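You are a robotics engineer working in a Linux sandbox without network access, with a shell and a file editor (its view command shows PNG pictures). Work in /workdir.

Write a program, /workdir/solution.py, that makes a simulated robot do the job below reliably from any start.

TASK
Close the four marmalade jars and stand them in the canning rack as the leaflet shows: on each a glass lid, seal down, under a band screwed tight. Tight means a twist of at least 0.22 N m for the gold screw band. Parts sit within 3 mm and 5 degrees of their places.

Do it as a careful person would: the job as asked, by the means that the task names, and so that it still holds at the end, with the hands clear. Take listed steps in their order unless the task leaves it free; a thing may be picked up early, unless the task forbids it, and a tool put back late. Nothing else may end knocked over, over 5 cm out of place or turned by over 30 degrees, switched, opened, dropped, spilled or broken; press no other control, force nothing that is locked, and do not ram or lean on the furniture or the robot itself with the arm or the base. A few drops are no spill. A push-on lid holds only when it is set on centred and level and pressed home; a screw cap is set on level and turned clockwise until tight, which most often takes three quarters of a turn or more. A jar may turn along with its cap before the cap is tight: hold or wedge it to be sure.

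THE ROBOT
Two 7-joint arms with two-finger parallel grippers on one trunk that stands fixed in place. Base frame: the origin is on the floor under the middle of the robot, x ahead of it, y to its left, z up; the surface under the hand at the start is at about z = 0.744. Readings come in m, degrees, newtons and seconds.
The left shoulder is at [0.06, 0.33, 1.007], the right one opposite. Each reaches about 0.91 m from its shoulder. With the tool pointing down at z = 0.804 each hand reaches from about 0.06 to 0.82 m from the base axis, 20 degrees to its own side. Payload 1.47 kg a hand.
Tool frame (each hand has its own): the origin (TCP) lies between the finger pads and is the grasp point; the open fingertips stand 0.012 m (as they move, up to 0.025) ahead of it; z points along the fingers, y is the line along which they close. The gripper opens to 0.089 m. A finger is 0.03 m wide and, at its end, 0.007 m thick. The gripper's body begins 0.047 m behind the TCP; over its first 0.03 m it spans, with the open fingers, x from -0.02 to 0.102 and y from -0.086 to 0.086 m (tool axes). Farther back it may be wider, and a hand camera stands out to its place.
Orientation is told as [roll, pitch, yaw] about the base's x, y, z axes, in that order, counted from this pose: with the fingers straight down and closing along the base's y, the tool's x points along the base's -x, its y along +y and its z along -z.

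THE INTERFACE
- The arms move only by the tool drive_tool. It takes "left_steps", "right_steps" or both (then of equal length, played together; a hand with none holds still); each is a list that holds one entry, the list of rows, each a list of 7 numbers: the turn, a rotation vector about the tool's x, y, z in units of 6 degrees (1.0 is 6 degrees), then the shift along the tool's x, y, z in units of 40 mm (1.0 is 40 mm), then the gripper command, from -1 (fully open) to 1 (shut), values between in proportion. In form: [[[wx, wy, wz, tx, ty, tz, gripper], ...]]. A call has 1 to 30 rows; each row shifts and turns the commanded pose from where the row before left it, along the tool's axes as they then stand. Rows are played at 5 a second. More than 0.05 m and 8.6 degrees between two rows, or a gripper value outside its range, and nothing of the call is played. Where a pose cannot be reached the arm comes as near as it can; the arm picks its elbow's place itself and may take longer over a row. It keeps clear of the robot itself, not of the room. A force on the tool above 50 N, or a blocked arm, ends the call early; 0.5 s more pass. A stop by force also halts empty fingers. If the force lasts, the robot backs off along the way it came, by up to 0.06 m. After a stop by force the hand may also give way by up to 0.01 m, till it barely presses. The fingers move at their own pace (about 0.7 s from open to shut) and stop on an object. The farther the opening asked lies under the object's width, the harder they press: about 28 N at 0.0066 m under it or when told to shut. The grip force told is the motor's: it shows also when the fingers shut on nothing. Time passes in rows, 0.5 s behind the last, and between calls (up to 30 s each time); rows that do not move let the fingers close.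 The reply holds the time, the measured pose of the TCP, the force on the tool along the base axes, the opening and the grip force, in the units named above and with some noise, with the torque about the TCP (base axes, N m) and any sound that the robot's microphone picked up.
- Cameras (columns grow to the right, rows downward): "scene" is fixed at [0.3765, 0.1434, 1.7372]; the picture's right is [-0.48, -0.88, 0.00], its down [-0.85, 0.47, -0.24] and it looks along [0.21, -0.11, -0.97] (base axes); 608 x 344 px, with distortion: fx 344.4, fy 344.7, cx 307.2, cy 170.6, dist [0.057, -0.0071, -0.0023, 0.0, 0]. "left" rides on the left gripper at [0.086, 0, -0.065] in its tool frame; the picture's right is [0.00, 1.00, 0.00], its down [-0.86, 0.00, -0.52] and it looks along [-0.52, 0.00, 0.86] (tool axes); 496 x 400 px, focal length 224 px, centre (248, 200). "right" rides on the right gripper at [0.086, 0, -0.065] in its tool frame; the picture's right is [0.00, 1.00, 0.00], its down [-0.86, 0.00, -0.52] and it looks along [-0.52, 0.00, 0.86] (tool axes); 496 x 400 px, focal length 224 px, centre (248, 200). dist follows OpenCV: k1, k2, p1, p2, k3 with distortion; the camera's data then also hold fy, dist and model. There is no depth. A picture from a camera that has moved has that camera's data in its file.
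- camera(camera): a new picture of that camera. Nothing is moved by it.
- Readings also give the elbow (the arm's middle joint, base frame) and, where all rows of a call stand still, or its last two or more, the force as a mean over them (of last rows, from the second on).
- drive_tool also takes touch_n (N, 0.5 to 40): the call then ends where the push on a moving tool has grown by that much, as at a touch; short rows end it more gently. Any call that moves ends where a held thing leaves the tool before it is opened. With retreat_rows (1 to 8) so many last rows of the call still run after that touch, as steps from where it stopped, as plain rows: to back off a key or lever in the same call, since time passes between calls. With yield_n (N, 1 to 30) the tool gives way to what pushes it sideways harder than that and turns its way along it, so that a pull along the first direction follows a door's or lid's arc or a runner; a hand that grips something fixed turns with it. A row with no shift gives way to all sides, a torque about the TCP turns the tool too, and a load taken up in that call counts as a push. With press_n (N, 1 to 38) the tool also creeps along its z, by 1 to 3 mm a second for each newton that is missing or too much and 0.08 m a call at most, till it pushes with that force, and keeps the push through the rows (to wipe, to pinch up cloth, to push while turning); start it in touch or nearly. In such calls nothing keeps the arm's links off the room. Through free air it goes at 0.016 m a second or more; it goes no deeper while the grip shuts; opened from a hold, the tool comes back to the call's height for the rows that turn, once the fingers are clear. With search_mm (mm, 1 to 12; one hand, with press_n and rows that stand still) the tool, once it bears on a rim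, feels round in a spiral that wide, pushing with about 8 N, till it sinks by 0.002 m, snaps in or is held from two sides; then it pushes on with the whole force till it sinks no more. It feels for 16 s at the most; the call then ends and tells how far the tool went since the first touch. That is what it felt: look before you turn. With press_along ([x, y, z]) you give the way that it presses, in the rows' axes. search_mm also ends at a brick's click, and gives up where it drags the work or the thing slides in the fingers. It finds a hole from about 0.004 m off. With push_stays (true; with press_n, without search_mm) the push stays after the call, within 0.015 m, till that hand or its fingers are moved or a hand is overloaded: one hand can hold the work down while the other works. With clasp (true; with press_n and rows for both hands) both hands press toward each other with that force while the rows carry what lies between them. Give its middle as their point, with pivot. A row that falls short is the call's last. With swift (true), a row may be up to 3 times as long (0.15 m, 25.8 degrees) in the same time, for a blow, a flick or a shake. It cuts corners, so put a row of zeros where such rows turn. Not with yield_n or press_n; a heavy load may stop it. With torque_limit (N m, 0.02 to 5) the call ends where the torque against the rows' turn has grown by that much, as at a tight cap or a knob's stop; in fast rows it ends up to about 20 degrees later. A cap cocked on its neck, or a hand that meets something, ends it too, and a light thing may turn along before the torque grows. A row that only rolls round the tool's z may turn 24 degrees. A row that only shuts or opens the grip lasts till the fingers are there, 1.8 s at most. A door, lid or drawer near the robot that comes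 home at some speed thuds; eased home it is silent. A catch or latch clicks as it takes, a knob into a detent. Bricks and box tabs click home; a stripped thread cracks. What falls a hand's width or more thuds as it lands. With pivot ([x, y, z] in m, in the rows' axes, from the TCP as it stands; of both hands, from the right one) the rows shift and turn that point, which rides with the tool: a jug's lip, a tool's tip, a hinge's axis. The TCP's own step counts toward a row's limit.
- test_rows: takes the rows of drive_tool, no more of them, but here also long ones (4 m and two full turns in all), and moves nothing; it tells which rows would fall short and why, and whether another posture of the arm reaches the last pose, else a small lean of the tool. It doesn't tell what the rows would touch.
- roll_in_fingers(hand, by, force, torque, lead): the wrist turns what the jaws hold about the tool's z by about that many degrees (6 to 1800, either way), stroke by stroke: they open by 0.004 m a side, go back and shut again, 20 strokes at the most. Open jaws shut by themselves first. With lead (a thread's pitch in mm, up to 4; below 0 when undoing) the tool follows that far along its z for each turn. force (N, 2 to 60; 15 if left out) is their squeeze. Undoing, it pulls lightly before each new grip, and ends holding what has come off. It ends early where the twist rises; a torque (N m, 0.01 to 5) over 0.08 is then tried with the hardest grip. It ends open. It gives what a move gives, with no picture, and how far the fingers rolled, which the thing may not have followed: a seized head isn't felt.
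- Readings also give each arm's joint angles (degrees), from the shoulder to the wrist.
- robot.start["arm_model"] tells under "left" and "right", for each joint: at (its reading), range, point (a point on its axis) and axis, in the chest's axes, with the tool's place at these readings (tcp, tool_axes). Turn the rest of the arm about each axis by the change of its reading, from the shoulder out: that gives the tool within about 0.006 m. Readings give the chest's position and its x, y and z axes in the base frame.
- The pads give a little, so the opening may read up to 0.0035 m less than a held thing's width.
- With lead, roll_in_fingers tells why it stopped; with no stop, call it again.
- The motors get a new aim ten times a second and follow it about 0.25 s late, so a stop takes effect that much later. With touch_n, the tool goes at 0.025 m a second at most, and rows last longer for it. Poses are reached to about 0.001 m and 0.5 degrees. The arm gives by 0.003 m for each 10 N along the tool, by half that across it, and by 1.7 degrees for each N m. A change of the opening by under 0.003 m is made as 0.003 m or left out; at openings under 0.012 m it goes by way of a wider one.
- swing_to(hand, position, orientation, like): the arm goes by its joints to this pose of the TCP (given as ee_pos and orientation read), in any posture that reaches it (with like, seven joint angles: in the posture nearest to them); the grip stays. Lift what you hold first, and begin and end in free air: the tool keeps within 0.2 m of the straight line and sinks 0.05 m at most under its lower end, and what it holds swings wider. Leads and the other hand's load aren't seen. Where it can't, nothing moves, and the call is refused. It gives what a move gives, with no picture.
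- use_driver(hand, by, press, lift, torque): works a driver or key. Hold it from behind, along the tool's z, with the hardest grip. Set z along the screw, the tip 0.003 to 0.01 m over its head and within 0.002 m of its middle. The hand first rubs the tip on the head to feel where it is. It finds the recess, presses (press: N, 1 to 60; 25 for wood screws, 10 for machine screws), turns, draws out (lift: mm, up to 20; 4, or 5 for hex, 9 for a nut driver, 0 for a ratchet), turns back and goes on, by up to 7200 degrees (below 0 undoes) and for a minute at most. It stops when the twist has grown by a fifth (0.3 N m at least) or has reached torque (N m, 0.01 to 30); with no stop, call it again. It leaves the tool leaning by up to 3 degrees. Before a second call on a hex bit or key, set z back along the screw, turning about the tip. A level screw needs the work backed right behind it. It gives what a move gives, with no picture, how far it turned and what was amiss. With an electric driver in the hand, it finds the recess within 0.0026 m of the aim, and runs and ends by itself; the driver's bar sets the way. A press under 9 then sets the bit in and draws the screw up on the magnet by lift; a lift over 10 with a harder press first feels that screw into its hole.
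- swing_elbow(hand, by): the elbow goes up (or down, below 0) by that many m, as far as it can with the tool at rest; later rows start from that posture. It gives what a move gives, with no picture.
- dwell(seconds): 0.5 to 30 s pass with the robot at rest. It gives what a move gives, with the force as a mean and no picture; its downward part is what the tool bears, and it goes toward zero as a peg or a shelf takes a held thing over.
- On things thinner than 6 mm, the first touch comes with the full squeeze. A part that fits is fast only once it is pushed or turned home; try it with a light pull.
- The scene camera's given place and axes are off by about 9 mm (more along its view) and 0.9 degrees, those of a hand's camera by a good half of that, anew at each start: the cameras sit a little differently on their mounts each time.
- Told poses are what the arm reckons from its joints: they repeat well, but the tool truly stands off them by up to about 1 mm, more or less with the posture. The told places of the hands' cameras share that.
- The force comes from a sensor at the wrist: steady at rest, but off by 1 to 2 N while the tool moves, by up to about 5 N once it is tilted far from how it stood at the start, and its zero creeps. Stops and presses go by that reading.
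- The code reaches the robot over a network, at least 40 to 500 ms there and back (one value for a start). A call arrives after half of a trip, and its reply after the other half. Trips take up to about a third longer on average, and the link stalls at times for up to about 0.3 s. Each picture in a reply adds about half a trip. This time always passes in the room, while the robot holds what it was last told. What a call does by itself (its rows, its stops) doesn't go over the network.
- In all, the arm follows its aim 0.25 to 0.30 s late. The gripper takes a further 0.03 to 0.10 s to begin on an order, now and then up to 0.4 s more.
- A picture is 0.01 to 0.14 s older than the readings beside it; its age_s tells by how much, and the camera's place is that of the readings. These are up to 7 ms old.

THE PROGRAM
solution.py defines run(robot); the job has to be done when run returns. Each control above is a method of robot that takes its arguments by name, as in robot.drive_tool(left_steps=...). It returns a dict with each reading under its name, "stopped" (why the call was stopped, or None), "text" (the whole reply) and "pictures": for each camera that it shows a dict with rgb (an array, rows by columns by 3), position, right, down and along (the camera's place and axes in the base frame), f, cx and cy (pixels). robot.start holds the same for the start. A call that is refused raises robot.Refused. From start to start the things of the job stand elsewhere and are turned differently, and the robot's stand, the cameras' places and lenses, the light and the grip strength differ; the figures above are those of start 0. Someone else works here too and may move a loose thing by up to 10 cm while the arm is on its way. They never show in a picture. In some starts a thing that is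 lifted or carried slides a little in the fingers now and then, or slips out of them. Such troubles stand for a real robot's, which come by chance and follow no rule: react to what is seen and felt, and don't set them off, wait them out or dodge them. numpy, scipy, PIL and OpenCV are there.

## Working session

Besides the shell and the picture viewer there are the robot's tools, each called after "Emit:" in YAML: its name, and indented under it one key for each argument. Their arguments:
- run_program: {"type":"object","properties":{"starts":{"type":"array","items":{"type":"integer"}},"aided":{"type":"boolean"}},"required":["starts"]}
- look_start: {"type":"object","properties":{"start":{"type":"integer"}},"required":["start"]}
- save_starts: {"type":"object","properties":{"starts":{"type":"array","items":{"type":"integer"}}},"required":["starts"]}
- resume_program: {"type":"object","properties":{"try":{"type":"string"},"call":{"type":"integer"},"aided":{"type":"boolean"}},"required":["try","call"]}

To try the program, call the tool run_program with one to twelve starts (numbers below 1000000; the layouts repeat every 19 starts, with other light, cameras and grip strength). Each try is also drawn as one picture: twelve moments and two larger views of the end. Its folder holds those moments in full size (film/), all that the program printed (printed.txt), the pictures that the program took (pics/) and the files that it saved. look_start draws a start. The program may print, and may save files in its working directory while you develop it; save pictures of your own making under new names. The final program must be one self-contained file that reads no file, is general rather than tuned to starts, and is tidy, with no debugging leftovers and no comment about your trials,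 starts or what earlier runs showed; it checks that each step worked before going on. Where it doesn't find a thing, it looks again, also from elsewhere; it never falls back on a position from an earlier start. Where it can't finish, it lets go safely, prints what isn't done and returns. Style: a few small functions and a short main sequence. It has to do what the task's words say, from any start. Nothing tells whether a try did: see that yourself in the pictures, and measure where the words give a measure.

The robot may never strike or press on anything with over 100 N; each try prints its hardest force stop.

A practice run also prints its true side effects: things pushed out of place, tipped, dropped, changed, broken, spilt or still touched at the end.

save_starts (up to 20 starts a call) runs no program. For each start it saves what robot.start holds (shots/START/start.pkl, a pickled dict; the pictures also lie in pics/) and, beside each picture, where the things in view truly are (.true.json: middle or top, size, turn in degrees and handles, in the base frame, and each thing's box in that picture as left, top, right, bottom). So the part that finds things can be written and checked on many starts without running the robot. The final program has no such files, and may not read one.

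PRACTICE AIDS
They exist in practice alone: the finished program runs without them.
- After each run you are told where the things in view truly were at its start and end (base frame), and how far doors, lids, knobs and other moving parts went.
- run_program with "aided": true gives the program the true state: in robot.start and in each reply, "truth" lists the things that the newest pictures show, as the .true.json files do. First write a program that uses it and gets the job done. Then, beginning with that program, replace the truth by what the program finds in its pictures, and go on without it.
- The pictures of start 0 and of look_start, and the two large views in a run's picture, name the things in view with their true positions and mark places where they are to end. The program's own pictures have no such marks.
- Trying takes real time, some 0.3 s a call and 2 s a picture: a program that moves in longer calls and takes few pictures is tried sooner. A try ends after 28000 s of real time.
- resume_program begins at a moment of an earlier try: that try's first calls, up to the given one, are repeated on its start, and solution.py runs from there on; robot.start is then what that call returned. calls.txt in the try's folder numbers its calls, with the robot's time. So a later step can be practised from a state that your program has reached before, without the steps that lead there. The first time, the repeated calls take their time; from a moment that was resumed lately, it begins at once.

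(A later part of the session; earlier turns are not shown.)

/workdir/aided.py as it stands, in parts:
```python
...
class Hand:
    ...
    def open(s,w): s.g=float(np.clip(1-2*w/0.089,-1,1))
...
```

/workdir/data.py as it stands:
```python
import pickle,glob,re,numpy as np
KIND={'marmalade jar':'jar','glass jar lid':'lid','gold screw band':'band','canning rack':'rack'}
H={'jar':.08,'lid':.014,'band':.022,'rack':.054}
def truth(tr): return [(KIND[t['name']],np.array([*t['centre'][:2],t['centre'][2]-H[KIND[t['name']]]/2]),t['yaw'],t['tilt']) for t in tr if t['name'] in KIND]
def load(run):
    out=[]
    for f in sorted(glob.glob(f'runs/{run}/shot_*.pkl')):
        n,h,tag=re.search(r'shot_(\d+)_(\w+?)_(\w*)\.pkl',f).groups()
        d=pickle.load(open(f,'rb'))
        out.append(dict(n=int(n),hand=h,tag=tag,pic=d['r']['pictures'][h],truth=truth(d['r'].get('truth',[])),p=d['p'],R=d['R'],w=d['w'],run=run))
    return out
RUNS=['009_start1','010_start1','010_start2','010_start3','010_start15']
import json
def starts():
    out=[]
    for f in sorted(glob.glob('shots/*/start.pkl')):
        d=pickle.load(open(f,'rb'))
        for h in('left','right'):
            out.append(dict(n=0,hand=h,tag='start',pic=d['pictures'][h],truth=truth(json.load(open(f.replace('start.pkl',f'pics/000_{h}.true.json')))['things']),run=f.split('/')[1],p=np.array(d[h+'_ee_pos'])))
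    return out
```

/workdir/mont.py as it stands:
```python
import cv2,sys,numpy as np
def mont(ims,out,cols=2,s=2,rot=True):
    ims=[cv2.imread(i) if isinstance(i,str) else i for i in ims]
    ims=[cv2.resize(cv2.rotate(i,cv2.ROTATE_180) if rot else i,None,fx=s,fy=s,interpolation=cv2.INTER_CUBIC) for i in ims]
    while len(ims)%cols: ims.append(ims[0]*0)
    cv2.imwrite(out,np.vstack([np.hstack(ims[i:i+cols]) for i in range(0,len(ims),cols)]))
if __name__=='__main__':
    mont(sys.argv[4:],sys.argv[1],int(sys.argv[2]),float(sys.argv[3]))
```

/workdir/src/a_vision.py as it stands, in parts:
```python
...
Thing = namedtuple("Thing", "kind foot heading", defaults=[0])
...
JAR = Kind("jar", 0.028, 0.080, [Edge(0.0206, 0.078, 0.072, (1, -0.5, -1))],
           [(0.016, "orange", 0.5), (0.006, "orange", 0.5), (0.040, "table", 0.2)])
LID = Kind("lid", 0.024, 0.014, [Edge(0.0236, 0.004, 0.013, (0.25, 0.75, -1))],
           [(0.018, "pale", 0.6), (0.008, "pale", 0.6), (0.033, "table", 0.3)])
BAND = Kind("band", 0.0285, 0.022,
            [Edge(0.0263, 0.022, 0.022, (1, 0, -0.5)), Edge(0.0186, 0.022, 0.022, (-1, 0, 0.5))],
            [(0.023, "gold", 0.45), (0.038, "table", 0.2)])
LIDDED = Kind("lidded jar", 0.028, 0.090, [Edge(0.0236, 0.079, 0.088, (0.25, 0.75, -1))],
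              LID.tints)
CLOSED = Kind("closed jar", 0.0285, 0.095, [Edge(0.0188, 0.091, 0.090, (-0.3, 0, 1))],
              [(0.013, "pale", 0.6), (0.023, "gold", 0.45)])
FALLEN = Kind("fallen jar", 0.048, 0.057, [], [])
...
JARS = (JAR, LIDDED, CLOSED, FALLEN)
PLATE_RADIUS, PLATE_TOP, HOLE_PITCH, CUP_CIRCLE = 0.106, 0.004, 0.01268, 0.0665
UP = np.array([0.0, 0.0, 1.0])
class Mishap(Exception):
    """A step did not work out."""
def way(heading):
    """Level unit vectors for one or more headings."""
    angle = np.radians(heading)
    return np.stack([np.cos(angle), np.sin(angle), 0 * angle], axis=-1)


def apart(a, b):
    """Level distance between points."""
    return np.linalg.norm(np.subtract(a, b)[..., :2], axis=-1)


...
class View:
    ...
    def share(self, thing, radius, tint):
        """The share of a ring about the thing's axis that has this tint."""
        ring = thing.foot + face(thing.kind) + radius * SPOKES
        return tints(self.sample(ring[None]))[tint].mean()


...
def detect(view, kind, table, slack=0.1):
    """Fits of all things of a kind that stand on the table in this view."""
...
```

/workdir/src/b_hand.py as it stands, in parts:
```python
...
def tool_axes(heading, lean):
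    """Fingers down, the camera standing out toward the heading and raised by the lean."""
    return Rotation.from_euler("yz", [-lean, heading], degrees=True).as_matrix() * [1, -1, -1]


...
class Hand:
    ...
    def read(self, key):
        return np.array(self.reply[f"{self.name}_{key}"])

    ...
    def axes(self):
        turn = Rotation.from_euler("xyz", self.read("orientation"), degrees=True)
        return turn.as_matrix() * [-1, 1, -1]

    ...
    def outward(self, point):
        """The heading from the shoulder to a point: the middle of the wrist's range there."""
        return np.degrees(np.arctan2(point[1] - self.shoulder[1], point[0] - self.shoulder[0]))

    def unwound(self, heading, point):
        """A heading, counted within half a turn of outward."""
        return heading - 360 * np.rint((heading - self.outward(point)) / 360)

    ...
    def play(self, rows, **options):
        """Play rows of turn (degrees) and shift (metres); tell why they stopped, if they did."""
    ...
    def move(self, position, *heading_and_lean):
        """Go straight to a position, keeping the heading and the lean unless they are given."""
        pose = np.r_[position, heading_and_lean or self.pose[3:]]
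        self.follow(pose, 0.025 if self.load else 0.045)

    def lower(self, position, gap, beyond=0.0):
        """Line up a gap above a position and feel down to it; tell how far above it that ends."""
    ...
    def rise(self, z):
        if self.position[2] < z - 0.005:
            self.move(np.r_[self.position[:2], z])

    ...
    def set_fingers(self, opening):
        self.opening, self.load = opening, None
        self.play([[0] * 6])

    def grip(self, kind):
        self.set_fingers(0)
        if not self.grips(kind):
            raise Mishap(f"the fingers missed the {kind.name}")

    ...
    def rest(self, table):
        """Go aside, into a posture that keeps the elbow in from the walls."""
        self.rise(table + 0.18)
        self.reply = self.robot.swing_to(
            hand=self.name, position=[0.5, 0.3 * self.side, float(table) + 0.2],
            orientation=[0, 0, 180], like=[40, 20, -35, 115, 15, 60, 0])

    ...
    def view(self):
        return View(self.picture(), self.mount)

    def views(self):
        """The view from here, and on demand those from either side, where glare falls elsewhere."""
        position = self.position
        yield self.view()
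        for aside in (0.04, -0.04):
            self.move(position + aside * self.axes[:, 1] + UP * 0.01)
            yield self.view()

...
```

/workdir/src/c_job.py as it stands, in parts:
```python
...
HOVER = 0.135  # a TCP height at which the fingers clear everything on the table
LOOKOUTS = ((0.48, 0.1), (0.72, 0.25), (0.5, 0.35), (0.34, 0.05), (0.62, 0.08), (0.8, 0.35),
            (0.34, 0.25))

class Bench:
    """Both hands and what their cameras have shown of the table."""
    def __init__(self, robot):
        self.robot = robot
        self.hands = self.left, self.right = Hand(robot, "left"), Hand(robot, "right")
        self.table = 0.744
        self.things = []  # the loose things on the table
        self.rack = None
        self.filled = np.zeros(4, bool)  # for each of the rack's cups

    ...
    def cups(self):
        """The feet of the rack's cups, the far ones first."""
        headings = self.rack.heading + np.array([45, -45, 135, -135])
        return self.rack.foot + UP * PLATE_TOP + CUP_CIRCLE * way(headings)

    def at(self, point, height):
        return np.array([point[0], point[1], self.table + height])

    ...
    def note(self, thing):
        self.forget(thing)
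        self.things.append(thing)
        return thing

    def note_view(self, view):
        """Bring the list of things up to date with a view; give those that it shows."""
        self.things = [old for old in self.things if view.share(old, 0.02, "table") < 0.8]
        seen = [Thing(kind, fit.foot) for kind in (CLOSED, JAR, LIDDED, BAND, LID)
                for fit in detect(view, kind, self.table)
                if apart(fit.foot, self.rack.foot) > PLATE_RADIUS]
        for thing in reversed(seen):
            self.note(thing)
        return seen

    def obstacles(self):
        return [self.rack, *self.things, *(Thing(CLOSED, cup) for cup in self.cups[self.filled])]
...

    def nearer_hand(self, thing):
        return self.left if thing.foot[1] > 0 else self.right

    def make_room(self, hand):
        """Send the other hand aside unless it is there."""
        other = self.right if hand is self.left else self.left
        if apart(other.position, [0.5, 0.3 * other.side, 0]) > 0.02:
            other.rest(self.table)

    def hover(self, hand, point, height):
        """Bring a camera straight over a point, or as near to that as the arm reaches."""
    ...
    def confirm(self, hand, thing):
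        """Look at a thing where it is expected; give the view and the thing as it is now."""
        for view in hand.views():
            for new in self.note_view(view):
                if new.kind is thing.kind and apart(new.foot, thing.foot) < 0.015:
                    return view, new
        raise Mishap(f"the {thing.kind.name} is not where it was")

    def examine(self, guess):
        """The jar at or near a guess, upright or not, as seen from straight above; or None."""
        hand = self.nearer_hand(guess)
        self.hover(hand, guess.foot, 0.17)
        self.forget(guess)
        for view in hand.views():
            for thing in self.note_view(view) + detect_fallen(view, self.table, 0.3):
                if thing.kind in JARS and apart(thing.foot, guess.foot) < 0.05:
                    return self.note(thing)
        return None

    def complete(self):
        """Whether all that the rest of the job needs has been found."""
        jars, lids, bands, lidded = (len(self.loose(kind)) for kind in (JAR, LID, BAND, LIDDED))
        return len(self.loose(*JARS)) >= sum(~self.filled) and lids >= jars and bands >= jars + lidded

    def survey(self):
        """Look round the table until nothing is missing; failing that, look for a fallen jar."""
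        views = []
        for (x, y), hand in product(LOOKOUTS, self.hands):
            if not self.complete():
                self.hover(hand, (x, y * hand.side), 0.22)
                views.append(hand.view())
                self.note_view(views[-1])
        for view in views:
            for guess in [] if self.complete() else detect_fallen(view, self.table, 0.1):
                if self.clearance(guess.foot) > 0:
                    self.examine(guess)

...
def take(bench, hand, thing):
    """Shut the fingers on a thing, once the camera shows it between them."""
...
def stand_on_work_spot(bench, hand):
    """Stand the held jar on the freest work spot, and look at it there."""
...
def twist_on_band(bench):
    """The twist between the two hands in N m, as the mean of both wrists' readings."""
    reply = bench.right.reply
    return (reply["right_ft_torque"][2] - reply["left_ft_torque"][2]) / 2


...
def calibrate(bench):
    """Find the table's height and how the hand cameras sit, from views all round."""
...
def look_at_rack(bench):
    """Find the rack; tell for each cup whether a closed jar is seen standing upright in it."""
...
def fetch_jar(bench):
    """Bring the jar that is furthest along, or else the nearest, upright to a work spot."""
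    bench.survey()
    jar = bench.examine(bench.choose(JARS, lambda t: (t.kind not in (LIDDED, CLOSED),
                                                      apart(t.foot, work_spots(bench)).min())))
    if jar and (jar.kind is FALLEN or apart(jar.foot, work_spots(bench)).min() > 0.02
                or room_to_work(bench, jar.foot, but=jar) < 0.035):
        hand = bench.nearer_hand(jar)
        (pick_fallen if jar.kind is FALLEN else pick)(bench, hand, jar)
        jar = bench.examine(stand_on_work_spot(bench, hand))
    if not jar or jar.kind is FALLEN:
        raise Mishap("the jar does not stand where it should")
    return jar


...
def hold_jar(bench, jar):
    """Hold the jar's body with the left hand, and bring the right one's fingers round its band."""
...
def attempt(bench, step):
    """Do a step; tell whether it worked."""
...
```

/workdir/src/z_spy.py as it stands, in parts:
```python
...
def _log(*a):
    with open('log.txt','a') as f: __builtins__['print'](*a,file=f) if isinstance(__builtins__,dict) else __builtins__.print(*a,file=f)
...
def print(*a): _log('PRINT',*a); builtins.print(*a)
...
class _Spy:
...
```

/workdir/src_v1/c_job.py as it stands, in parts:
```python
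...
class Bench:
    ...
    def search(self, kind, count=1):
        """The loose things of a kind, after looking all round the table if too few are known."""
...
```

```bash
cd /workdir && ./L 017 60,86 220; ./mkexp 016_start16
```

```text
r 656.2 fetch_jar.survey [0.3023, -0.26, 0.9662] [0.2, 30.1, -164.2] F [0.0, -0.2, 0.2] w 0.0888 [24, -84, -7, 178, -12, 56, 9]  
LOOK 15 fetch_jar.survey
r 661.0 fetch_jar.survey.examine.hover.move [0.418, -0.0886, 0.917] [-0.1, 30.0, -146.0] F [-0.1, 0.0, -0.1] w 0.0888 [40, -18, -8, 157, -8, 11, 6]  
r 662.1 fetch_jar.survey.examine [0.4181, -0.0896, 0.9169] [-0.1, 30.0, -146.1] F [-0.2, -0.5, 0.1] w 0.0888 [40, -18, -8, 157, -8, 11, 6]  
LOOK 16 fetch_jar.survey.examine (' lid', [0.465, -0.101, 0.775], 13.0, 90) (' jar', [0.455, -0.06, 0.774], -167.0, 90) ('band', [0.464, -0.098, 0.774], 13.0, 90)
r 665.3 fetch_jar.examine.hover.move [0.423, -0.0859, 0.9166] [-0.1, 30.0, -146.1] F [-0.1, -0.3, 0.0] w 0.0888 [41, -17, -8, 156, -8, 11, 6]  
r 666.4 fetch_jar.examine [0.4229, -0.0859, 0.9166] [-0.1, 30.0, -146.1] F [0.0, -0.3, -0.2] w 0.0888 [41, -17, -8, 156, -8, 11, 6]  
LOOK 17 fetch_jar.examine (' lid', [0.465, -0.101, 0.775], 13.0, 90) (' jar', [0.455, -0.06, 0.774], -167.0, 90) ('band', [0.464, -0.098, 0.774], 13.0, 90)
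r 671.3 fetch_jar.pick_fallen.move [0.4563, -0.0648, 0.8817] [0.0, 49.8, -75.0] F [-0.6, -0.4, 0.2] w 0.0848 [120, -52, -99, 132, -2, 37, -88]  
r 672.8 fetch_jar.pick_fallen.reach_down.lower.move [0.4547, -0.0642, 0.8404] [0.0, 49.8, -75.1] F [-0.3, 0.0, -0.2] w 0.0848 [123, -54, -105, 133, -4, 32, -90]  
r 674.3 fetch_jar.pick_fallen.reach_down.lower.move [0.4553, -0.0643, 0.8321] [0.0, 49.8, -75.1] F [-0.2, 0.1, 0.2] w 0.0848 [124, -55, -106, 133, -4, 32, -91]  
r 678.4 fetch_jar.pick_fallen.reach_down.lower [0.456, -0.0647, 0.7879] [0.5, 49.8, -74.6] F [-0.7, -0.1, 3.9] w 0.0848 [128, -59, -113, 132, -7, 28, -94]  
r 680.5 fetch_jar.pick_fallen.grip.set_fingers [0.4607, -0.0661, 0.793] [1.5, 49.8, -74.1] F [1.8, -3.2, 14.7] w 0.056 [128, -59, -112, 132, -7, 28, -94]  
r 687.3 fetch_jar.stand_on_work_spot.carry [0.3742, -0.0172, 0.8193] [1.3, -39.8, 89.5] F [-0.6, -0.3, -3.4] w 0.056 [133, -32, -98, 150, 34, 5, 85]  
r 688.8 fetch_jar.stand_on_work_spot.place.move [0.3803, -0.0171, 0.8192] [0.0, -39.7, 90.3] F [-0.1, 0.0, -3.2] w 0.056 [134, -32, -99, 150, 34, 5, 84]  
r 690.3 fetch_jar.stand_on_work_spot.place.lower.move [0.3788, -0.0178, 0.8193] [0.1, -39.7, 90.3] F [0.1, 0.1, -3.3] w 0.056 [134, -32, -98, 150, 34, 5, 84]  
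r 691.8 fetch_jar.stand_on_work_spot.place.lower.move [0.379, -0.0178, 0.8121] [0.1, -39.7, 90.3] F [-0.2, -0.3, -3.4] w 0.056 [136, -33, -100, 150, 34, 3, 84]  
r 694.3 fetch_jar.stand_on_work_spot.place.lower [0.3788, -0.0164, 0.7954] [0.1, -39.7, 90.3] F [-0.4, -0.4, -3.0] w 0.056 [140, -36, -105, 150, 34, 0, 82] stopped in row 8 (right hand): the force on the tool changed by 
PLACE ('jar', (-2.5), ([384.1,   0. , 746.9]), ([-0.3,  1.2, -2.5]))
r 695.9 fetch_jar.stand_on_work_spot.set_fingers [0.379, -0.0165, 0.7954] [0.1, -39.7, 90.3] F [0.0, -0.5, -0.1] w 0.0804 [140, -36, -105, 150, 34, 0, 82]  
r 697.6 fetch_jar.stand_on_work_spot.rise.move [0.3787, -0.0174, 0.8814] [-0.2, -39.7, 90.2] F [-0.1, -0.3, 0.0] w 0.0804 [112, -24, -75, 150, 35, 16, 91]  
r 699.3 fetch_jar.examine.hover.make_room.rest.rise.move [0.3783, -0.0178, 0.9271] [-0.2, -39.7, 90.2] F [-0.3, -0.2, 0.0] w 0.0804 [95, -24, -59, 148, 29, 23, 99]  
r 702.3 fetch_jar.examine.hover.make_room.rest [0.4998, -0.3007, 0.9467] [0.2, 0.0, -180.0] F [-0.2, -0.3, 0.0] w 0.0804 [28, -4, -24, 125, -2, 59, 6]  
l 705.0 fetch_jar.examine.hover.move [0.3556, 0.0279, 0.9164] [-0.2, 29.9, 134.2] F [0.4, 1.1, -0.5] w 0.0888 [46, -20, 0, 159, -1, 11, 0]  
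l 706.2 fetch_jar.examine [0.356, 0.0281, 0.9167] [-0.1, 29.9, 134.3] F [0.6, 1.2, -0.7] w 0.0888 [46, -20, 0, 159, 0, 11, 0]  
LOOK 18 fetch_jar.examine (' lid', [0.379, 0.001, 0.828], -111.0, 0) (' jar', [0.379, 0.002, 0.786], -41.0, 0) ('band', [0.379, 0.002, 0.826], 168.0, 0)
l 709.4 hold_jar.make_room.rest.rise.move [0.3558, 0.0287, 0.9269] [-0.1, 29.9, 134.3] F [0.6, 1.3, -0.8] w 0.0888 [46, -21, 0, 158, 0, 13, 0]  
```

Emit:
resume_program:
  try: "016_start16"
  call: 175
  aided: true

```text
start 16: the program ran to its end; ended at 1217 s after 515 calls; force stops 0; side effects: none; picture: runs/018_start16/film.png
truly, at the start (base frame, m): canning rack middle [0.68, -0.015, 0.773], turned -90.0 degrees; marmalade jar middle [0.695, 0.289, 0.785], turned -96.0 degrees; glass jar lid middle [0.478, 0.045, 0.752], turned -106.0 degrees; marmalade jar middle [0.707, 0.196, 0.785], turned -115.0 degrees; glass jar lid middle [0.606, 0.152, 0.752], turned -75.0 degrees; marmalade jar middle [0.747, -0.182, 0.785], turned -78.0 degrees; glass jar lid middle [0.52, 0.152, 0.752], turned -99.0 degrees; marmalade jar middle [0.803, -0.277, 0.785], turned -92.0 degrees; glass jar lid middle [0.526, 0.266, 0.752], turned -89.0 degrees; gold screw band middle [0.501, -0.034, 0.756], turned -89.0 degrees; gold screw band middle [0.625, -0.19, 0.756], turned -111.0 degrees; gold screw band middle [0.598, -0.275, 0.756], turned -88.0 degrees; gold screw band middle [0.496, -0.188, 0.756], turned -52.0 degrees
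truly, at the end (base frame, m): canning rack middle [0.68, -0.01, 0.773], turned -91.0 degrees; marmalade jar middle [0.635, 0.038, 0.789], turned 88.0 degrees; glass jar lid middle [0.727, 0.036, 0.831], turned 123.0 degrees; marmalade jar middle [0.727, 0.036, 0.789], turned 104.0 degrees; glass jar lid middle [0.634, 0.038, 0.831], turned 157.0 degrees; marmalade jar middle [0.726, -0.058, 0.789], turned -37.0 degrees; glass jar lid middle [0.726, -0.058, 0.831], turned 105.0 degrees; marmalade jar middle [0.632, -0.056, 0.789], turned 167.0 degrees; glass jar lid middle [0.632, -0.056, 0.831], turned 125.0 degrees; gold screw band middle [0.635, 0.038, 0.829], turned 108.0 degrees; gold screw band middle [0.726, -0.058, 0.829], turned 6.0 degrees; gold screw band middle [0.632, -0.056, 0.829], turned 40.0 degrees; gold screw band middle [0.727, 0.036, 0.829], turned 80.0 degrees
close_next_jar: the jar is not where it was
close_next_jar: the jar does not stand where it should
close_next_jar: the jar does not stand where it should
close_next_jar: the jar does not stand where it should
close_next_jar: the jar does not stand where it should
close_next_jar: the jar does not stand where it should
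All four jars are closed and stand in the rack.
```

```bash
cd /workdir && ./S 018; n=$(grep -n pick_fallen runs/018*/log.txt | head -1 | cut -d: -f1); ./L 018 $((n-1)),$((n+17)) 200
```

```text
== 018_start16 ey 0.44 {'jar': (0.1, 1.2), 'lid': (-0.1, 0.5), 'band': (-0.2, -0.2), 'clos': (-0.3, -0.0)}
    184 close_next_jar: the jar is not where it was | l 623.6 fetch_jar.pick.confirm [0.6922, 0.3301, 0.8891] [-0.1, 30.2, 176.1]
    329 close_next_jar: the jar does not stand where it should | r 850.0 fetch_jar.examine [0.6874, -0.2037, 0.9235] [0.4, 29.8, -172.0]
    352 close_next_jar: the jar does not stand where it should | r 883.9 fetch_jar.examine [0.6864, -0.2026, 0.923] [-0.2, 29.8, -172.1]
    375 close_next_jar: the jar does not stand where it should | r 916.8 fetch_jar.examine [0.6877, -0.2025, 0.9234] [0.1, 29.9, -171.9]
    398 close_next_jar: the jar does not stand where it should | r 950.6 fetch_jar.examine [0.6876, -0.2041, 0.9241] [-0.1, 30.0, -172.4]
    421 close_next_jar: the jar does not stand where it should | r 984.7 fetch_jar.examine [0.6883, -0.2036, 0.9235] [-0.2, 30.1, -172.2]
LOOK 10 fetch_jar.examine (' jar', [0.473, -0.253, 0.773], -145.0, 90) ('band', [0.441, -0.304, 0.756], -100.0, 0)
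r 402.1 fetch_jar.pick_fallen.move [0.4703, -0.246, 0.8788] [-0.2, 50.2, 125.0] F [0.5, 0.2, 0.4] w 0.0847 [-58, -44, 90, 146, -11, 31, 97]  
r 403.4 fetch_jar.pick_fallen.reach_down.lower.move [0.4699, -0.2472, 0.8365] [-0.1, 50.3, 125.0] F [0.4, 0.2, 0.0] w 0.0847 [-65, -47, 99, 147, -10, 26, 101]  
r 404.8 fetch_jar.pick_fallen.reach_down.lower.move [0.4709, -0.2458, 0.8293] [-0.1, 50.2, 125.1] F [0.4, 0.2, 0.1] w 0.0847 [-67, -47, 101, 147, -9, 25, 101]  
r 408.7 fetch_jar.pick_fallen.reach_down.lower [0.4685, -0.2461, 0.7836] [-0.2, 50.2, 125.0] F [0.3, 0.4, 0.2] w 0.0847 [-73, -51, 110, 146, -7, 20, 105]  
r 410.6 fetch_jar.pick_fallen.grip.set_fingers [0.4687, -0.2462, 0.7839] [0.0, 50.2, 125.1] F [1.2, 0.1, 0.2] w 0.0547 [-73, -51, 110, 146, -7, 20, 105]  
r 414.6 fetch_jar.stand_on_work_spot.carry [0.3694, -0.0123, 0.8118] [0.2, -39.8, 89.7] F [-0.1, 0.0, -3.2] w 0.0547 [-91, -10, 128, 144, 90, 37, 50]  
r 415.9 fetch_jar.stand_on_work_spot.place.move [0.3695, -0.0122, 0.8121] [0.2, -39.8, 89.7] F [-0.2, -0.1, -3.1] w 0.0547 [-91, -10, 128, 144, 90, 37, 50]  
r 417.2 fetch_jar.stand_on_work_spot.place.lower.move [0.3694, -0.0117, 0.8154] [0.2, -39.8, 89.7] F [-0.2, 0.0, -3.0] w 0.0547 [-91, -9, 128, 144, 89, 37, 51]  
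r 418.6 fetch_jar.stand_on_work_spot.place.lower.move [0.3693, -0.0125, 0.8072] [-0.4, -39.7, 90.1] F [0.2, 0.2, -2.7] w 0.0547 [-91, -11, 128, 144, 92, 38, 48]  
r 420.6 fetch_jar.stand_on_work_spot.place.lower [0.3688, -0.0107, 0.794] [-0.4, -39.7, 90.1] F [-0.3, 0.2, -3.0] w 0.0547 [-91, -15, 129, 144, 95, 40, 46] stopped in row 7 (right hand): the force on 
PLACE ('jar', (1.0), ([370.3,   0. , 743.9]), ([-0.1,  1.2,  1. ]))
r 422.0 fetch_jar.stand_on_work_spot.set_fingers [0.3691, -0.0111, 0.7936] [-0.4, -39.7, 90.1] F [0.0, 0.1, -0.4] w 0.0796 [-91, -15, 129, 144, 95, 40, 46]  
r 423.5 fetch_jar.stand_on_work_spot.rise.move [0.3695, -0.0116, 0.8792] [-0.1, -39.9, 90.1] F [-0.2, 0.1, -0.5] w 0.0796 [-90, 9, 128, 147, 63, 26, 72]  
r 424.9 fetch_jar.examine.hover.make_room.rest.rise.move [0.3695, -0.0117, 0.9236] [-0.1, -39.9, 90.2] F [-0.2, 0.0, -0.5] w 0.0796 [-97, 18, 135, 148, 45, 26, 89]  
r 428.9 fetch_jar.examine.hover.make_room.rest [0.5001, -0.3005, 0.944] [-0.1, 0.1, -179.9] F [0.1, -0.1, -0.1] w 0.0796 [19, -4, -15, 125, -1, 58, 5]  
l 432.2 fetch_jar.examine.hover.move [0.3432, 0.0304, 0.9131] [0.1, 30.0, 133.2] F [0.4, 0.2, -0.8] w 0.0887 [44, -22, 3, 161, 5, 10, -4]  
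l 433.2 fetch_jar.examine [0.3432, 0.0303, 0.9132] [0.1, 30.0, 133.2] F [0.3, 0.2, -0.8] w 0.0887 [44, -22, 3, 161, 5, 10, -4]  
LOOK 11 fetch_jar.examine (' jar', [0.369, 0.0, 0.785], 124.0, 0)
```

```bash
cd /workdir && export OMP_NUM_THREADS=1; grep CALIB runs/016_start16/log.txt >> runs/018_start16/log.txt;  grep CALIB runs/016_start11/log.txt >> runs/017_start11/log.txt; python3 chk.py 018 017 | grep FALSE | cut -c1-170; n=$(python3 chk.py 018 | grep FALSE | grep -v lidded | tail -1 | cut -d' ' -f3); python3 - <<E
import glob,pickle
from mont import mont
ims=[]
for run,n in (('018_start16',$n),('016_start0',66)):
    d=pickle.load(open(glob.glob(f'runs/{run}/shot_{n:03d}*')[0],'rb'))
    ims.append(list(d['r']['pictures'].values())[0]['rgb'][...,::-1].copy())
mont(ims,'v/a.png',2,1.1)
E
```

```text
018_start16 FALSE 9 fetchjar_survey jar [ 0.47  -0.247  0.744] [1.053 0.667] [0.767 0.75  0.6  ]
018_start16 FALSE 29 fetchjar_survey jar [ 0.732 -0.237  0.744] [0.933 0.7  ] [0.55  0.583 0.7  ]
018_start16 FALSE 50 fetchjar_survey jar [ 0.732 -0.237  0.744] [0.928 0.7  ] [0.567 0.583 0.717]
018_start16 FALSE 56 fetchjar_survey jar [ 0.732 -0.237  0.744] [0.932 0.7  ] [0.567 0.583 0.717]
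018_start16 FALSE 62 fetchjar_survey jar [ 0.732 -0.237  0.744] [0.933 0.733] [0.617 0.583 0.683]
018_start16 FALSE 68 fetchjar_survey jar [ 0.733 -0.237  0.744] [0.929 0.683] [0.517 0.583 0.7  ]
017_start11 FALSE 2 fetchjar_survey jar [ 0.451 -0.02   0.747] [0.974 0.717] [0.717 0.967 0.667]
017_start11 FALSE 23 lookatrack lidded jar [ 0.741 -0.067  0.747] [1.093 0.683] [0.85  1.    0.617]
```

View /workdir/v/a.png

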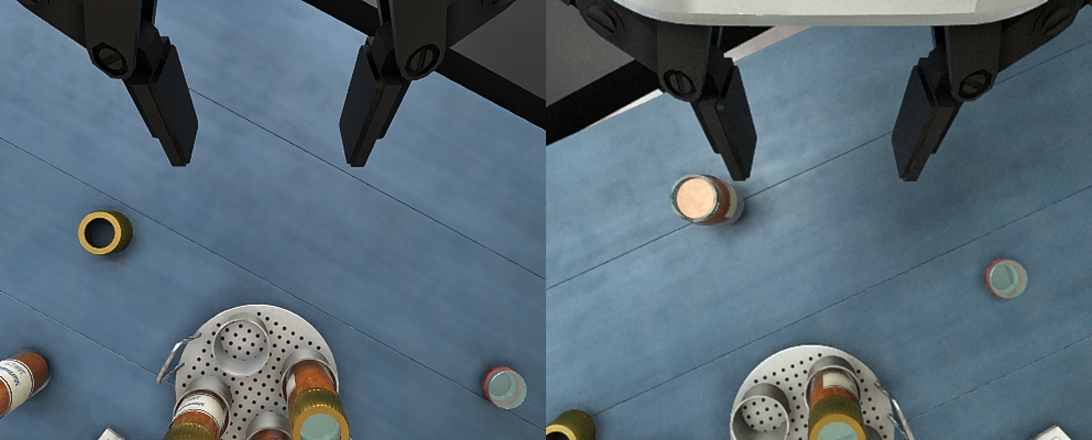

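```bash
cd /workdir && grep -h -E "pick_fallen|stand_on_work" runs/017*/log.txt runs/018*/log.txt | grep -E "^[lr] " | sed -E 's/^(.) .* ey (\S+).*/\1\2/' | head -14 | tr '\n' ' '; echo; grep -h -E "^l .* ey 0.4" runs/017*/log.txt runs/016_start11/log.txt| cut -c1-90 | awk '{print $3,$4,$5}' | cut -c1-70| sort | uniq -c | head; ls runs | tr '\n' ' '; for r in runs/01[012]_start15; do echo $r; cat $r/printed.txt | tail -3 | cut -c1-300; grep -h -i -E "blocked|force on the tool (was|above)|pressed" $r/log.txt | head -3 | cut -c1-400; done
```

```text
r-0.51 r-0.51 r-0.51 r-0.51 r-0.51 r-0.41 r-0.41 r-0.41 r-0.41 r-0.41 r-0.41 r-0.41 l0.27 l0.27 
      1 fetch_jar.survey [0.3023, 0.2616,
      1 fetch_jar.survey [0.3108, 0.0792,
      1 fetch_jar.survey.hover.move [0.3022, 0.2615,
      1 fetch_jar.survey.hover.move [0.3109, 0.0792,
      1 stand_in_rack.current_jar.search.hover.move [0.3113, 0.0778,
      1 stand_in_rack.current_jar.search.hover.move [0.3121, 0.0789,
      1 stand_in_rack.current_jar.search.hover.move [0.3127, 0.0774,
      1 stand_in_rack.current_jar.search.hover.move [0.313, 0.0777,
      1 stand_in_rack.current_jar.search.look [0.3116, 0.078,
      1 stand_in_rack.current_jar.search.look [0.3122, 0.0789,
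002_start0 003_start0 004_start0 005_start0 006_start0 007_start0 008_start0 009_start1 010_start1 010_start15 010_start2 010_start3 011_start15 012_start15 012_start3 013_start1 013_start4 013_start5 013_start6 013_start7 013_start8 014_start1 015_start1 016_start0 016_start1 016_start10 016_start11 016_start12 016_start13 016_start14 016_start16 016_start17 016_start18 016_start2 016_start9 017_start11 018_start16 runs/010_start15
    _,h,lean,c=plan(H,kind,p,s.things,prefer); log('PICK',kind,p,h,lean,c)
    ^^^^^^^^^^
TypeError: cannot unpack non-iterable NoneType object
l 23.6 [0.4228, 0.3054, 0.9386] e [ 62.8 -24.6  10.6] 0 0 F [0.1, -0.8, -0.2] Tz 0.02 w 0.0889 0.0 [56, -35, -47, 145, -32, 58, 30] row 8 (left hand): the arm was blocked (forearm on something outside); the commanded pose ['the left forearm leant on something, up to 46 N', 'stops so far: 1']
l 103.5 [0.3693, 0.275, 0.9172] e [  9.3 -55.  -10.8] 0 0 F [0.2, 0.1, -0.5] Tz -0.02 w 0.0699 0.1 [54, -37, -41, 151, -27, 62, 15] row 11 (left hand): the arm was blocked (forearm on something outside); the commanded pos ['the left forearm leant on something, up to 30 N', 'stops so far: 2']
l 266.5 [0.3773, 0.2376, 0.9089] e [ 17.3 -92.4 -19.1] 0 0 F [0.2, -0.7, 0.2] Tz -0.01 w 0.0705 0.1 [67, -35, -48, 149, -30, 60, 10] row 10 (left hand): the arm was blocked (forearm on something outside); the commanded pos ['the left forearm leant on something, up to 39 N', 'stops so far: 3']
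runs/011_start15
runs/012_start15
    cup = free_cups(bench)[0]
          ~~~~~~~~~~~~~~~~^^^
IndexError: list index out of range
```

```bash
cd /workdir && export OMP_NUM_THREADS=1; python3 - <<'E'
p='src/c_job.py'; s=open(p).read()
def rep(a,b):
    global s
    assert s.count(a)==1,(s.count(a),a); s=s.replace(a,b)
rep('''LOOKOUTS = ((0.48, 0.1), (0.72, 0.25), (0.5, 0.35), (0.34, 0.05), (0.62, 0.08), (0.8, 0.35),
            (0.34, 0.25))''','''LOOKOUTS = ((0.72, -0.25), (0.48, -0.1), (0.48, 0.1), (0.72, 0.25), (0.8, 0.35), (0.56, 0.35),
            (0.45, 0.25), (0.62, 0.12), (0.36, 0.05), (0.38, -0.2), (0.6, -0.15), (0.52, -0.35),
            (0.8, -0.38))''')
rep('''        for (x, y), hand in product(LOOKOUTS, self.hands):
            if not self.complete():
                self.hover(hand, (x, y * hand.side), 0.22)
                views.append(hand.view())
''','''        for point in LOOKOUTS:
            if not self.complete():
                hand = self.hand_for(point)
                self.hover(hand, point, 0.22)
                views.append(hand.view())
''')
rep('''    def nearer_hand(self, thing):
        return self.left if thing.foot[1] > 0 else self.right''','''    def hand_for(self, point):
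        return self.left if point[1] > 0.075 else self.right''')
rep("self.nearer_hand(guess)","self.hand_for(guess.foot)"); rep("bench.nearer_hand(jar)","bench.hand_for(jar.foot)")
rep('''        self.rack = None
''','''        self.refuted = []  # finds that a closer look did not bear out
        self.rack = None
''')
rep('''        self.things = [old for old in self.things if view.share(old, 0.02, "table") < 0.8]
        seen = [Thing(kind, fit.foot) for kind in (CLOSED, JAR, LIDDED, BAND, LID)
                for fit in detect(view, kind, self.table)
                if apart(fit.foot, self.rack.foot) > PLATE_RADIUS]
        for thing in reversed(seen):
            self.note(thing)
        return seen
''','''        seen = [Thing(kind, fit.foot) for kind in (CLOSED, JAR, LIDDED, BAND, LID)
                for fit in detect(view, kind, self.table) if self.believes(kind, fit)]
        kept = [old for old in self.things if view.share(old, 0.02, "table") < 0.8]
        self.things = []
        for thing in reversed(sorted(seen + kept, key=lambda t: t.kind not in JARS)):
            self.note(thing)
        return seen
''')
rep('''    def note_view(self, view):
        """Bring the list of things up to date with a view; give those that it shows."""''','''    def believes(self, kind, fit):
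        doubted = any(t.kind is kind and apart(t.foot, fit.foot) < 0.01 for t in self.refuted)
        return apart(fit.foot, self.rack.foot) > PLATE_RADIUS and (fit.quality > 0.85 or not doubted)

    def note_view(self, view):
        """Bring the list of things up to date with a view, and give those that it shows.
        Of two finds at one place a jar wins, or else the newer."""''')
rep('''        raise Mishap(f"the {thing.kind.name} is not where it was")''','''        self.refuted.append(thing)
        raise Mishap(f"the {thing.kind.name} is not where it was")''')
rep('''                    return self.note(thing)
        return None''','''                    return self.note(thing)
        self.refuted.append(guess)
        return None''')
open(p,'w').write(s)
E
./mk z_spy
```

```text
(no output)
```

Emit:
run_program:
  starts: [15,17,11,16]
  aided: true

```text
start 15: the program ran to its end; ended at 876 s after 495 calls; force stops 0; side effects: none; picture: runs/019_start15/film.png
truly, at the start (base frame, m): canning rack middle [0.74, -0.055, 0.766], turned -88.0 degrees; marmalade jar middle [0.775, 0.22, 0.778], turned -98.0 degrees; glass jar lid middle [0.572, -0.033, 0.745], turned -105.0 degrees; marmalade jar middle [0.8, 0.127, 0.778], turned -93.0 degrees; glass jar lid middle [0.707, 0.111, 0.745], turned -74.0 degrees; marmalade jar middle [0.82, -0.226, 0.778], turned -71.0 degrees; glass jar lid middle [0.584, 0.148, 0.745], turned -103.0 degrees; marmalade jar middle [0.863, -0.36, 0.778], turned -44.0 degrees; glass jar lid middle [0.651, 0.232, 0.745], turned -85.0 degrees; gold screw band middle [0.569, -0.119, 0.749], turned -93.0 degrees; gold screw band middle [0.723, -0.236, 0.749], turned -92.0 degrees; gold screw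 band middle [0.603, -0.285, 0.749], turned -54.0 degrees; gold screw band middle [0.587, -0.198, 0.749], turned -85.0 degrees
truly, at the end (base frame, m): canning rack middle [0.74, -0.055, 0.766], turned -88.0 degrees; marmalade jar middle [0.789, -0.1, 0.782], turned 82.0 degrees; glass jar lid middle [0.693, -0.01, 0.824], turned 65.0 degrees; marmalade jar middle [0.785, -0.007, 0.782], turned 131.0 degrees; glass jar lid middle [0.789, -0.1, 0.824], turned 142.0 degrees; marmalade jar middle [0.693, -0.01, 0.782], turned -173.0 degrees; glass jar lid middle [0.785, -0.007, 0.824], turned 120.0 degrees; marmalade jar middle [0.696, -0.103, 0.782], turned -146.0 degrees; glass jar lid middle [0.696, -0.103, 0.824], turned 123.0 degrees; gold screw band middle [0.693, -0.01, 0.822], turned -14.0 degrees; gold screw band middle [0.696, -0.103, 0.822], turned 27.0 degrees; gold screw band middle [0.789, -0.1, 0.822], turned 64.0 degrees; gold screw band middle [0.785, -0.007, 0.822], turned 43.0 degrees
All four jars are closed and stand in the rack.

start 17: the program ran to its end; ended at 994 s after 551 calls; force stops 0; side effects: none; picture: runs/019_start17/film.png
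truly, at the start (base frame, m): canning rack middle [0.656, -0.007, 0.764], turned -89.0 degrees; marmalade jar middle [0.788, 0.276, 0.776], turned -92.0 degrees; glass jar lid middle [0.5, 0.026, 0.743], turned -80.0 degrees; marmalade jar middle [0.691, 0.178, 0.776], turned -129.0 degrees; glass jar lid middle [0.592, 0.17, 0.743], turned -102.0 degrees; marmalade jar middle [0.766, -0.188, 0.776], turned -106.0 degrees; glass jar lid middle [0.406, -0.003, 0.743], turned -60.0 degrees; marmalade jar middle [0.713, -0.286, 0.776], turned -87.0 degrees; glass jar lid middle [0.468, 0.151, 0.743], turned -60.0 degrees; gold screw band middle [0.502, -0.056, 0.747], turned -85.0 degrees; gold screw band middle [0.676, -0.198, 0.747], turned -75.0 degrees; gold screw band middle [0.555, -0.299, 0.747], turned -79.0 degrees; gold screw band middle [0.498, -0.184, 0.747], turned -115.0 degrees
truly, at the end (base frame, m): canning rack middle [0.656, -0.007, 0.764], turned -89.0 degrees; marmalade jar middle [0.61, -0.055, 0.78], turned 89.0 degrees; glass jar lid middle [0.61, -0.055, 0.822], turned 89.0 degrees; marmalade jar middle [0.704, 0.041, 0.78], turned 56.0 degrees; glass jar lid middle [0.608, 0.038, 0.822], turned 131.0 degrees; marmalade jar middle [0.608, 0.038, 0.78], turned 164.0 degrees; glass jar lid middle [0.704, -0.053, 0.822], turned 126.0 degrees; marmalade jar middle [0.704, -0.053, 0.78], turned -180.0 degrees; glass jar lid middle [0.704, 0.04, 0.822], turned 157.0 degrees; gold screw band middle [0.61, -0.055, 0.82], turned 131.0 degrees; gold screw band middle [0.608, 0.038, 0.82], turned 52.0 degrees; gold screw band middle [0.704, -0.053, 0.82], turned 44.0 degrees; gold screw band middle [0.704, 0.041, 0.82], turned 16.0 degrees
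close_next_jar: the band is not between the fingers
All four jars are closed and stand in the rack.

start 11: the program ran to its end; ended at 1072 s after 535 calls; force stops 0; side effects: none; picture: runs/019_start11/film.png
truly, at the start (base frame, m): canning rack middle [0.694, -0.012, 0.774], turned -97.0 degrees; marmalade jar middle [0.84, 0.271, 0.786], turned -97.0 degrees; glass jar lid middle [0.512, 0.05, 0.753], turned -125.0 degrees; marmalade jar middle [0.731, 0.184, 0.786], turned -77.0 degrees; glass jar lid middle [0.603, 0.175, 0.753], turned -89.0 degrees; marmalade jar middle [0.727, -0.19, 0.786], turned -73.0 degrees; glass jar lid middle [0.517, 0.149, 0.753], turned -111.0 degrees; marmalade jar middle [0.719, -0.305, 0.786], turned -76.0 degrees; glass jar lid middle [0.563, 0.256, 0.753], turned -113.0 degrees; gold screw band middle [0.507, -0.046, 0.757], turned -114.0 degrees; gold screw band middle [0.596, -0.176, 0.757], turned -95.0 degrees; gold screw band middle [0.577, -0.272, 0.757], turned -112.0 degrees; gold screw band middle [0.493, -0.167, 0.757], turned -74.0 degrees
truly, at the end (base frame, m): canning rack middle [0.694, -0.012, 0.774], turned -97.0 degrees; marmalade jar middle [0.642, -0.052, 0.79], turned 77.0 degrees; glass jar lid middle [0.745, 0.029, 0.832], turned 55.0 degrees; marmalade jar middle [0.746, 0.03, 0.79], turned 84.0 degrees; glass jar lid middle [0.652, 0.041, 0.832], turned 112.0 degrees; marmalade jar middle [0.737, -0.064, 0.79], turned -174.0 degrees; glass jar lid middle [0.737, -0.064, 0.832], turned 122.0 degrees; marmalade jar middle [0.652, 0.041, 0.79], turned 167.0 degrees; glass jar lid middle [0.641, -0.052, 0.832], turned 97.0 degrees; gold screw band middle [0.737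, -0.064, 0.83], turned 66.0 degrees; gold screw band middle [0.652, 0.041, 0.83], turned 16.0 degrees; gold screw band middle [0.642, -0.052, 0.83], turned 13.0 degrees; gold screw band middle [0.746, 0.03, 0.83], turned 23.0 degrees
close_next_jar: the jar is not where it was
All four jars are closed and stand in the rack.

start 16: the program ran to its end; ended at 935 s after 499 calls; force stops 0; side effects: none; picture: runs/019_start16/film.png
truly, at the start (base frame, m): canning rack middle [0.68, -0.015, 0.773], turned -90.0 degrees; marmalade jar middle [0.695, 0.289, 0.785], turned -96.0 degrees; glass jar lid middle [0.478, 0.045, 0.752], turned -106.0 degrees; marmalade jar middle [0.707, 0.196, 0.785], turned -115.0 degrees; glass jar lid middle [0.606, 0.152, 0.752], turned -75.0 degrees; marmalade jar middle [0.747, -0.182, 0.785], turned -78.0 degrees; glass jar lid middle [0.52, 0.152, 0.752], turned -99.0 degrees; marmalade jar middle [0.803, -0.277, 0.785], turned -92.0 degrees; glass jar lid middle [0.526, 0.266, 0.752], turned -89.0 degrees; gold screw band middle [0.501, -0.034, 0.756], turned -89.0 degrees; gold screw band middle [0.625, -0.19, 0.756], turned -111.0 degrees; gold screw band middle [0.598, -0.275, 0.756], turned -88.0 degrees; gold screw band middle [0.496, -0.188, 0.756], turned -52.0 degrees
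truly, at the end (base frame, m): canning rack middle [0.68, -0.015, 0.773], turned -90.0 degrees; marmalade jar middle [0.634, 0.032, 0.789], turned 87.0 degrees; glass jar lid middle [0.727, 0.032, 0.831], turned 93.0 degrees; marmalade jar middle [0.727, 0.032, 0.789], turned 72.0 degrees; glass jar lid middle [0.634, 0.032, 0.831], turned 156.0 degrees; marmalade jar middle [0.727, -0.061, 0.789], turned 160.0 degrees; glass jar lid middle [0.728, -0.061, 0.831], turned 124.0 degrees; marmalade jar middle [0.635, -0.061, 0.789], turned 171.0 degrees; glass jar lid middle [0.636, -0.061, 0.831], turned 127.0 degrees; gold screw band middle [0.635, -0.061, 0.829], turned 114.0 degrees; gold screw band middle [0.727, -0.061, 0.829], turned 19.0 degrees; gold screw band middle [0.634, 0.032, 0.829], turned 46.0 degrees; gold screw band middle [0.727, 0.032, 0.829], turned 49.0 degrees
All four jars are closed and stand in the rack.
```

```bash
cd /workdir; ./S 019
```

```text
== 019_start11 ey 0.37 {'jar': (-0.2, 0.4), 'lid': (-0.2, 0.4), 'band': (-0.3, 0.1), 'clos': (0.1, 0.5)}
    453 close_next_jar: the jar is not where it was | l 821.0 fetch_jar.pick.confirm [0.8372, 0.3106, 0.8927] [-0.1, 30.1, 175.6]
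== 019_start15 ey 0.37 {'jar': (-0.6, 0.1), 'lid': (-0.3, 1.0), 'band': (-0.4, 4.7), 'clos': (-0.2, 0.1)}
== 019_start16 ey 0.37 {'jar': (0.1, 1.0), 'lid': (0.1, 1.9), 'band': (-0.3, -0.1), 'clos': (-0.3, -0.0)}
== 019_start17 ey 0.38 {'jar': (-0.3, 0.2), 'lid': (-0.1, 1.0), 'band': (-0.4, 3.9), 'clos': (0.1, 0.3)}
    256 close_next_jar: the band is not between the fingers | r 408.1 put_on_band.set_on_jar.pick.take [0.5553, -0.299, 0.7639] [-0.2, -0.1, -71.1]
    429 r 694.5 put_on_band.set_on_jar [0.3508, 0.0028, 0.8384] [0.1 ['the right tool went since the first touch: [0.0019, -0.0011, -0.0023]']
```

```bash
cd /workdir && export OMP_NUM_THREADS=1; cat > src/x_exp.py <<'E'

def _lay(b,jar,x,y,top):
    L=b.left; b.make_room(L); L.rest(b.table); L.opening=.085
    L.move(b.at(jar.foot+0.0125*way(90),0.145),90,-40); L.lower(jar.foot+0.0125*way(90)+UP*.048,.02); L.grip(JAR); L.rise(b.table+.12)
    p=b.at((.47,0),.04); L.move(p+UP*.08,-30,50); L.lower(p,.01,.01); L.set_fingers(.085); L.rise(b.table+.15)
    h=b.hand_for((x,y)); b.make_room(h); h.opening=.085; q=b.at((x,y),.04)
    _,h0,h1=min((abs(h.unwound(150+a,p)-h.outward(p))+abs(h.unwound(top+a,q)-h.outward(q)),h.unwound(150+a,p),h.unwound(top+a,q)) for a in (0,180))
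    h.move(p+UP*.08,h0,0); h.lower(p,.03); h.grip(JAR); h.move(p+UP*.07); h.move(q+UP*.07,h1,0); h.lower(q,.01,.01); h.set_fingers(.085); h.rise(b.table+.15)
def run(robot):
    robot=_Spy(robot); b=Bench(robot); calibrate(b); look_at_rack(b); R=b.right
    cup=b.cups[3]; hd=R.outward(cup); R.opening=.07
    p=cup+UP*.0835-.01*tool_axes(hd,30)[:,2]; R.move(p+UP*.06,hd,30); R.lower(p,.03); b.filled[3]=False; take(b,R,Thing(CLOSED,cup)); R.rise(b.table+.17)
    jar=b.examine(stand_on_work_spot(b,R))
    for x,y,top in ((.5,.25,90),(.45,.15,30),(.68,.25,10),(.7,.2,-80),(.72,.22,170),(.4,.1,130),(.38,0,0),(.4,-.05,180),(.7,-.27,20),(.55,-.2,100),(.5,.03,-30)):
        def step(b):
            global J
            _lay(b,jar,x,y,top); b.things=[]; _log('TEST',x,y,top)
            f=b.examine(Thing(FALLEN,b.at((x+.01,y),0))); builtins.print(x,y,top,f and (f.kind.name,f.foot.round(3),f.heading))
            J=fetch_jar(b); _log('END')
        if not attempt(b,step): return
        jar=J
    jar=hold_jar(b,jar); u=twist_on_band(b); R.grip(BAND); T=[]
    for i in range(10):
        R.play([[*R.axes[2]*.7,0,0,0]],pivot=((jar.foot-R.position)*[1,1,0]@R.axes).tolist()); T.append(round(twist_on_band(b)-u,2))
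    builtins.print(T)
E
./mkexp 019_start15 x_exp
```

```text
(no output)
```

Emit:
resume_program:
  try: "019_start15"
  call: 495
  aided: true

```text
start 15: the program ran to its end; ended at 1005 s after 76 calls; force stops 0; side effects: none; picture: runs/020_start15/film.png
truly, at the start (base frame, m): canning rack middle [0.74, -0.055, 0.766], turned -88.0 degrees; marmalade jar middle [0.775, 0.22, 0.778], turned -98.0 degrees; glass jar lid middle [0.572, -0.033, 0.745], turned -105.0 degrees; marmalade jar middle [0.8, 0.127, 0.778], turned -93.0 degrees; glass jar lid middle [0.707, 0.111, 0.745], turned -74.0 degrees; marmalade jar middle [0.82, -0.226, 0.778], turned -71.0 degrees; glass jar lid middle [0.584, 0.148, 0.745], turned -103.0 degrees; marmalade jar middle [0.863, -0.36, 0.778], turned -44.0 degrees; glass jar lid middle [0.651, 0.232, 0.745], turned -85.0 degrees; gold screw band middle [0.569, -0.119, 0.749], turned -93.0 degrees; gold screw band middle [0.723, -0.236, 0.749], turned -92.0 degrees; gold screw band middle [0.603, -0.285, 0.749], turned -54.0 degrees; gold screw band middle [0.587, -0.198, 0.749], turned -85.0 degrees
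truly, at the end (base frame, m): 
0.5 0.25 90 ('fallen jar', array([0.5  , 0.258, 0.738]), 275)
step: the jar does not stand where it should
```

```bash
cd /workdir && cat > t4.py <<'E'
import sys,re,glob
for part in open(glob.glob(f'runs/{sys.argv[1]}*/log.txt')[0]).read().split('TEST')[1:]:
    L=part.split('END')[0].split('\n'); M=[l for l in L if re.match(r'[lr] \S+ fetch_jar.(pick|stand)',l)]
    ey=[float(re.search(r' ey (\S+)',l).group(1)) for l in M]
    print(L[0],M and M[0][0],ey and (min(ey),max(ey)),[l[13:30] for l in L if l.startswith('PLACE')],[re.search(r' ey \S+ (\[.*?\])',l).group(1) for l in M if 'set_fingers' in l],[l[l.index("['"):] for l in L if l.endswith("']")])
E
python3 t4.py 020
```

```text
 0.5 0.25 90 [] [] [' np.float64(-8.4)'] [] []
```

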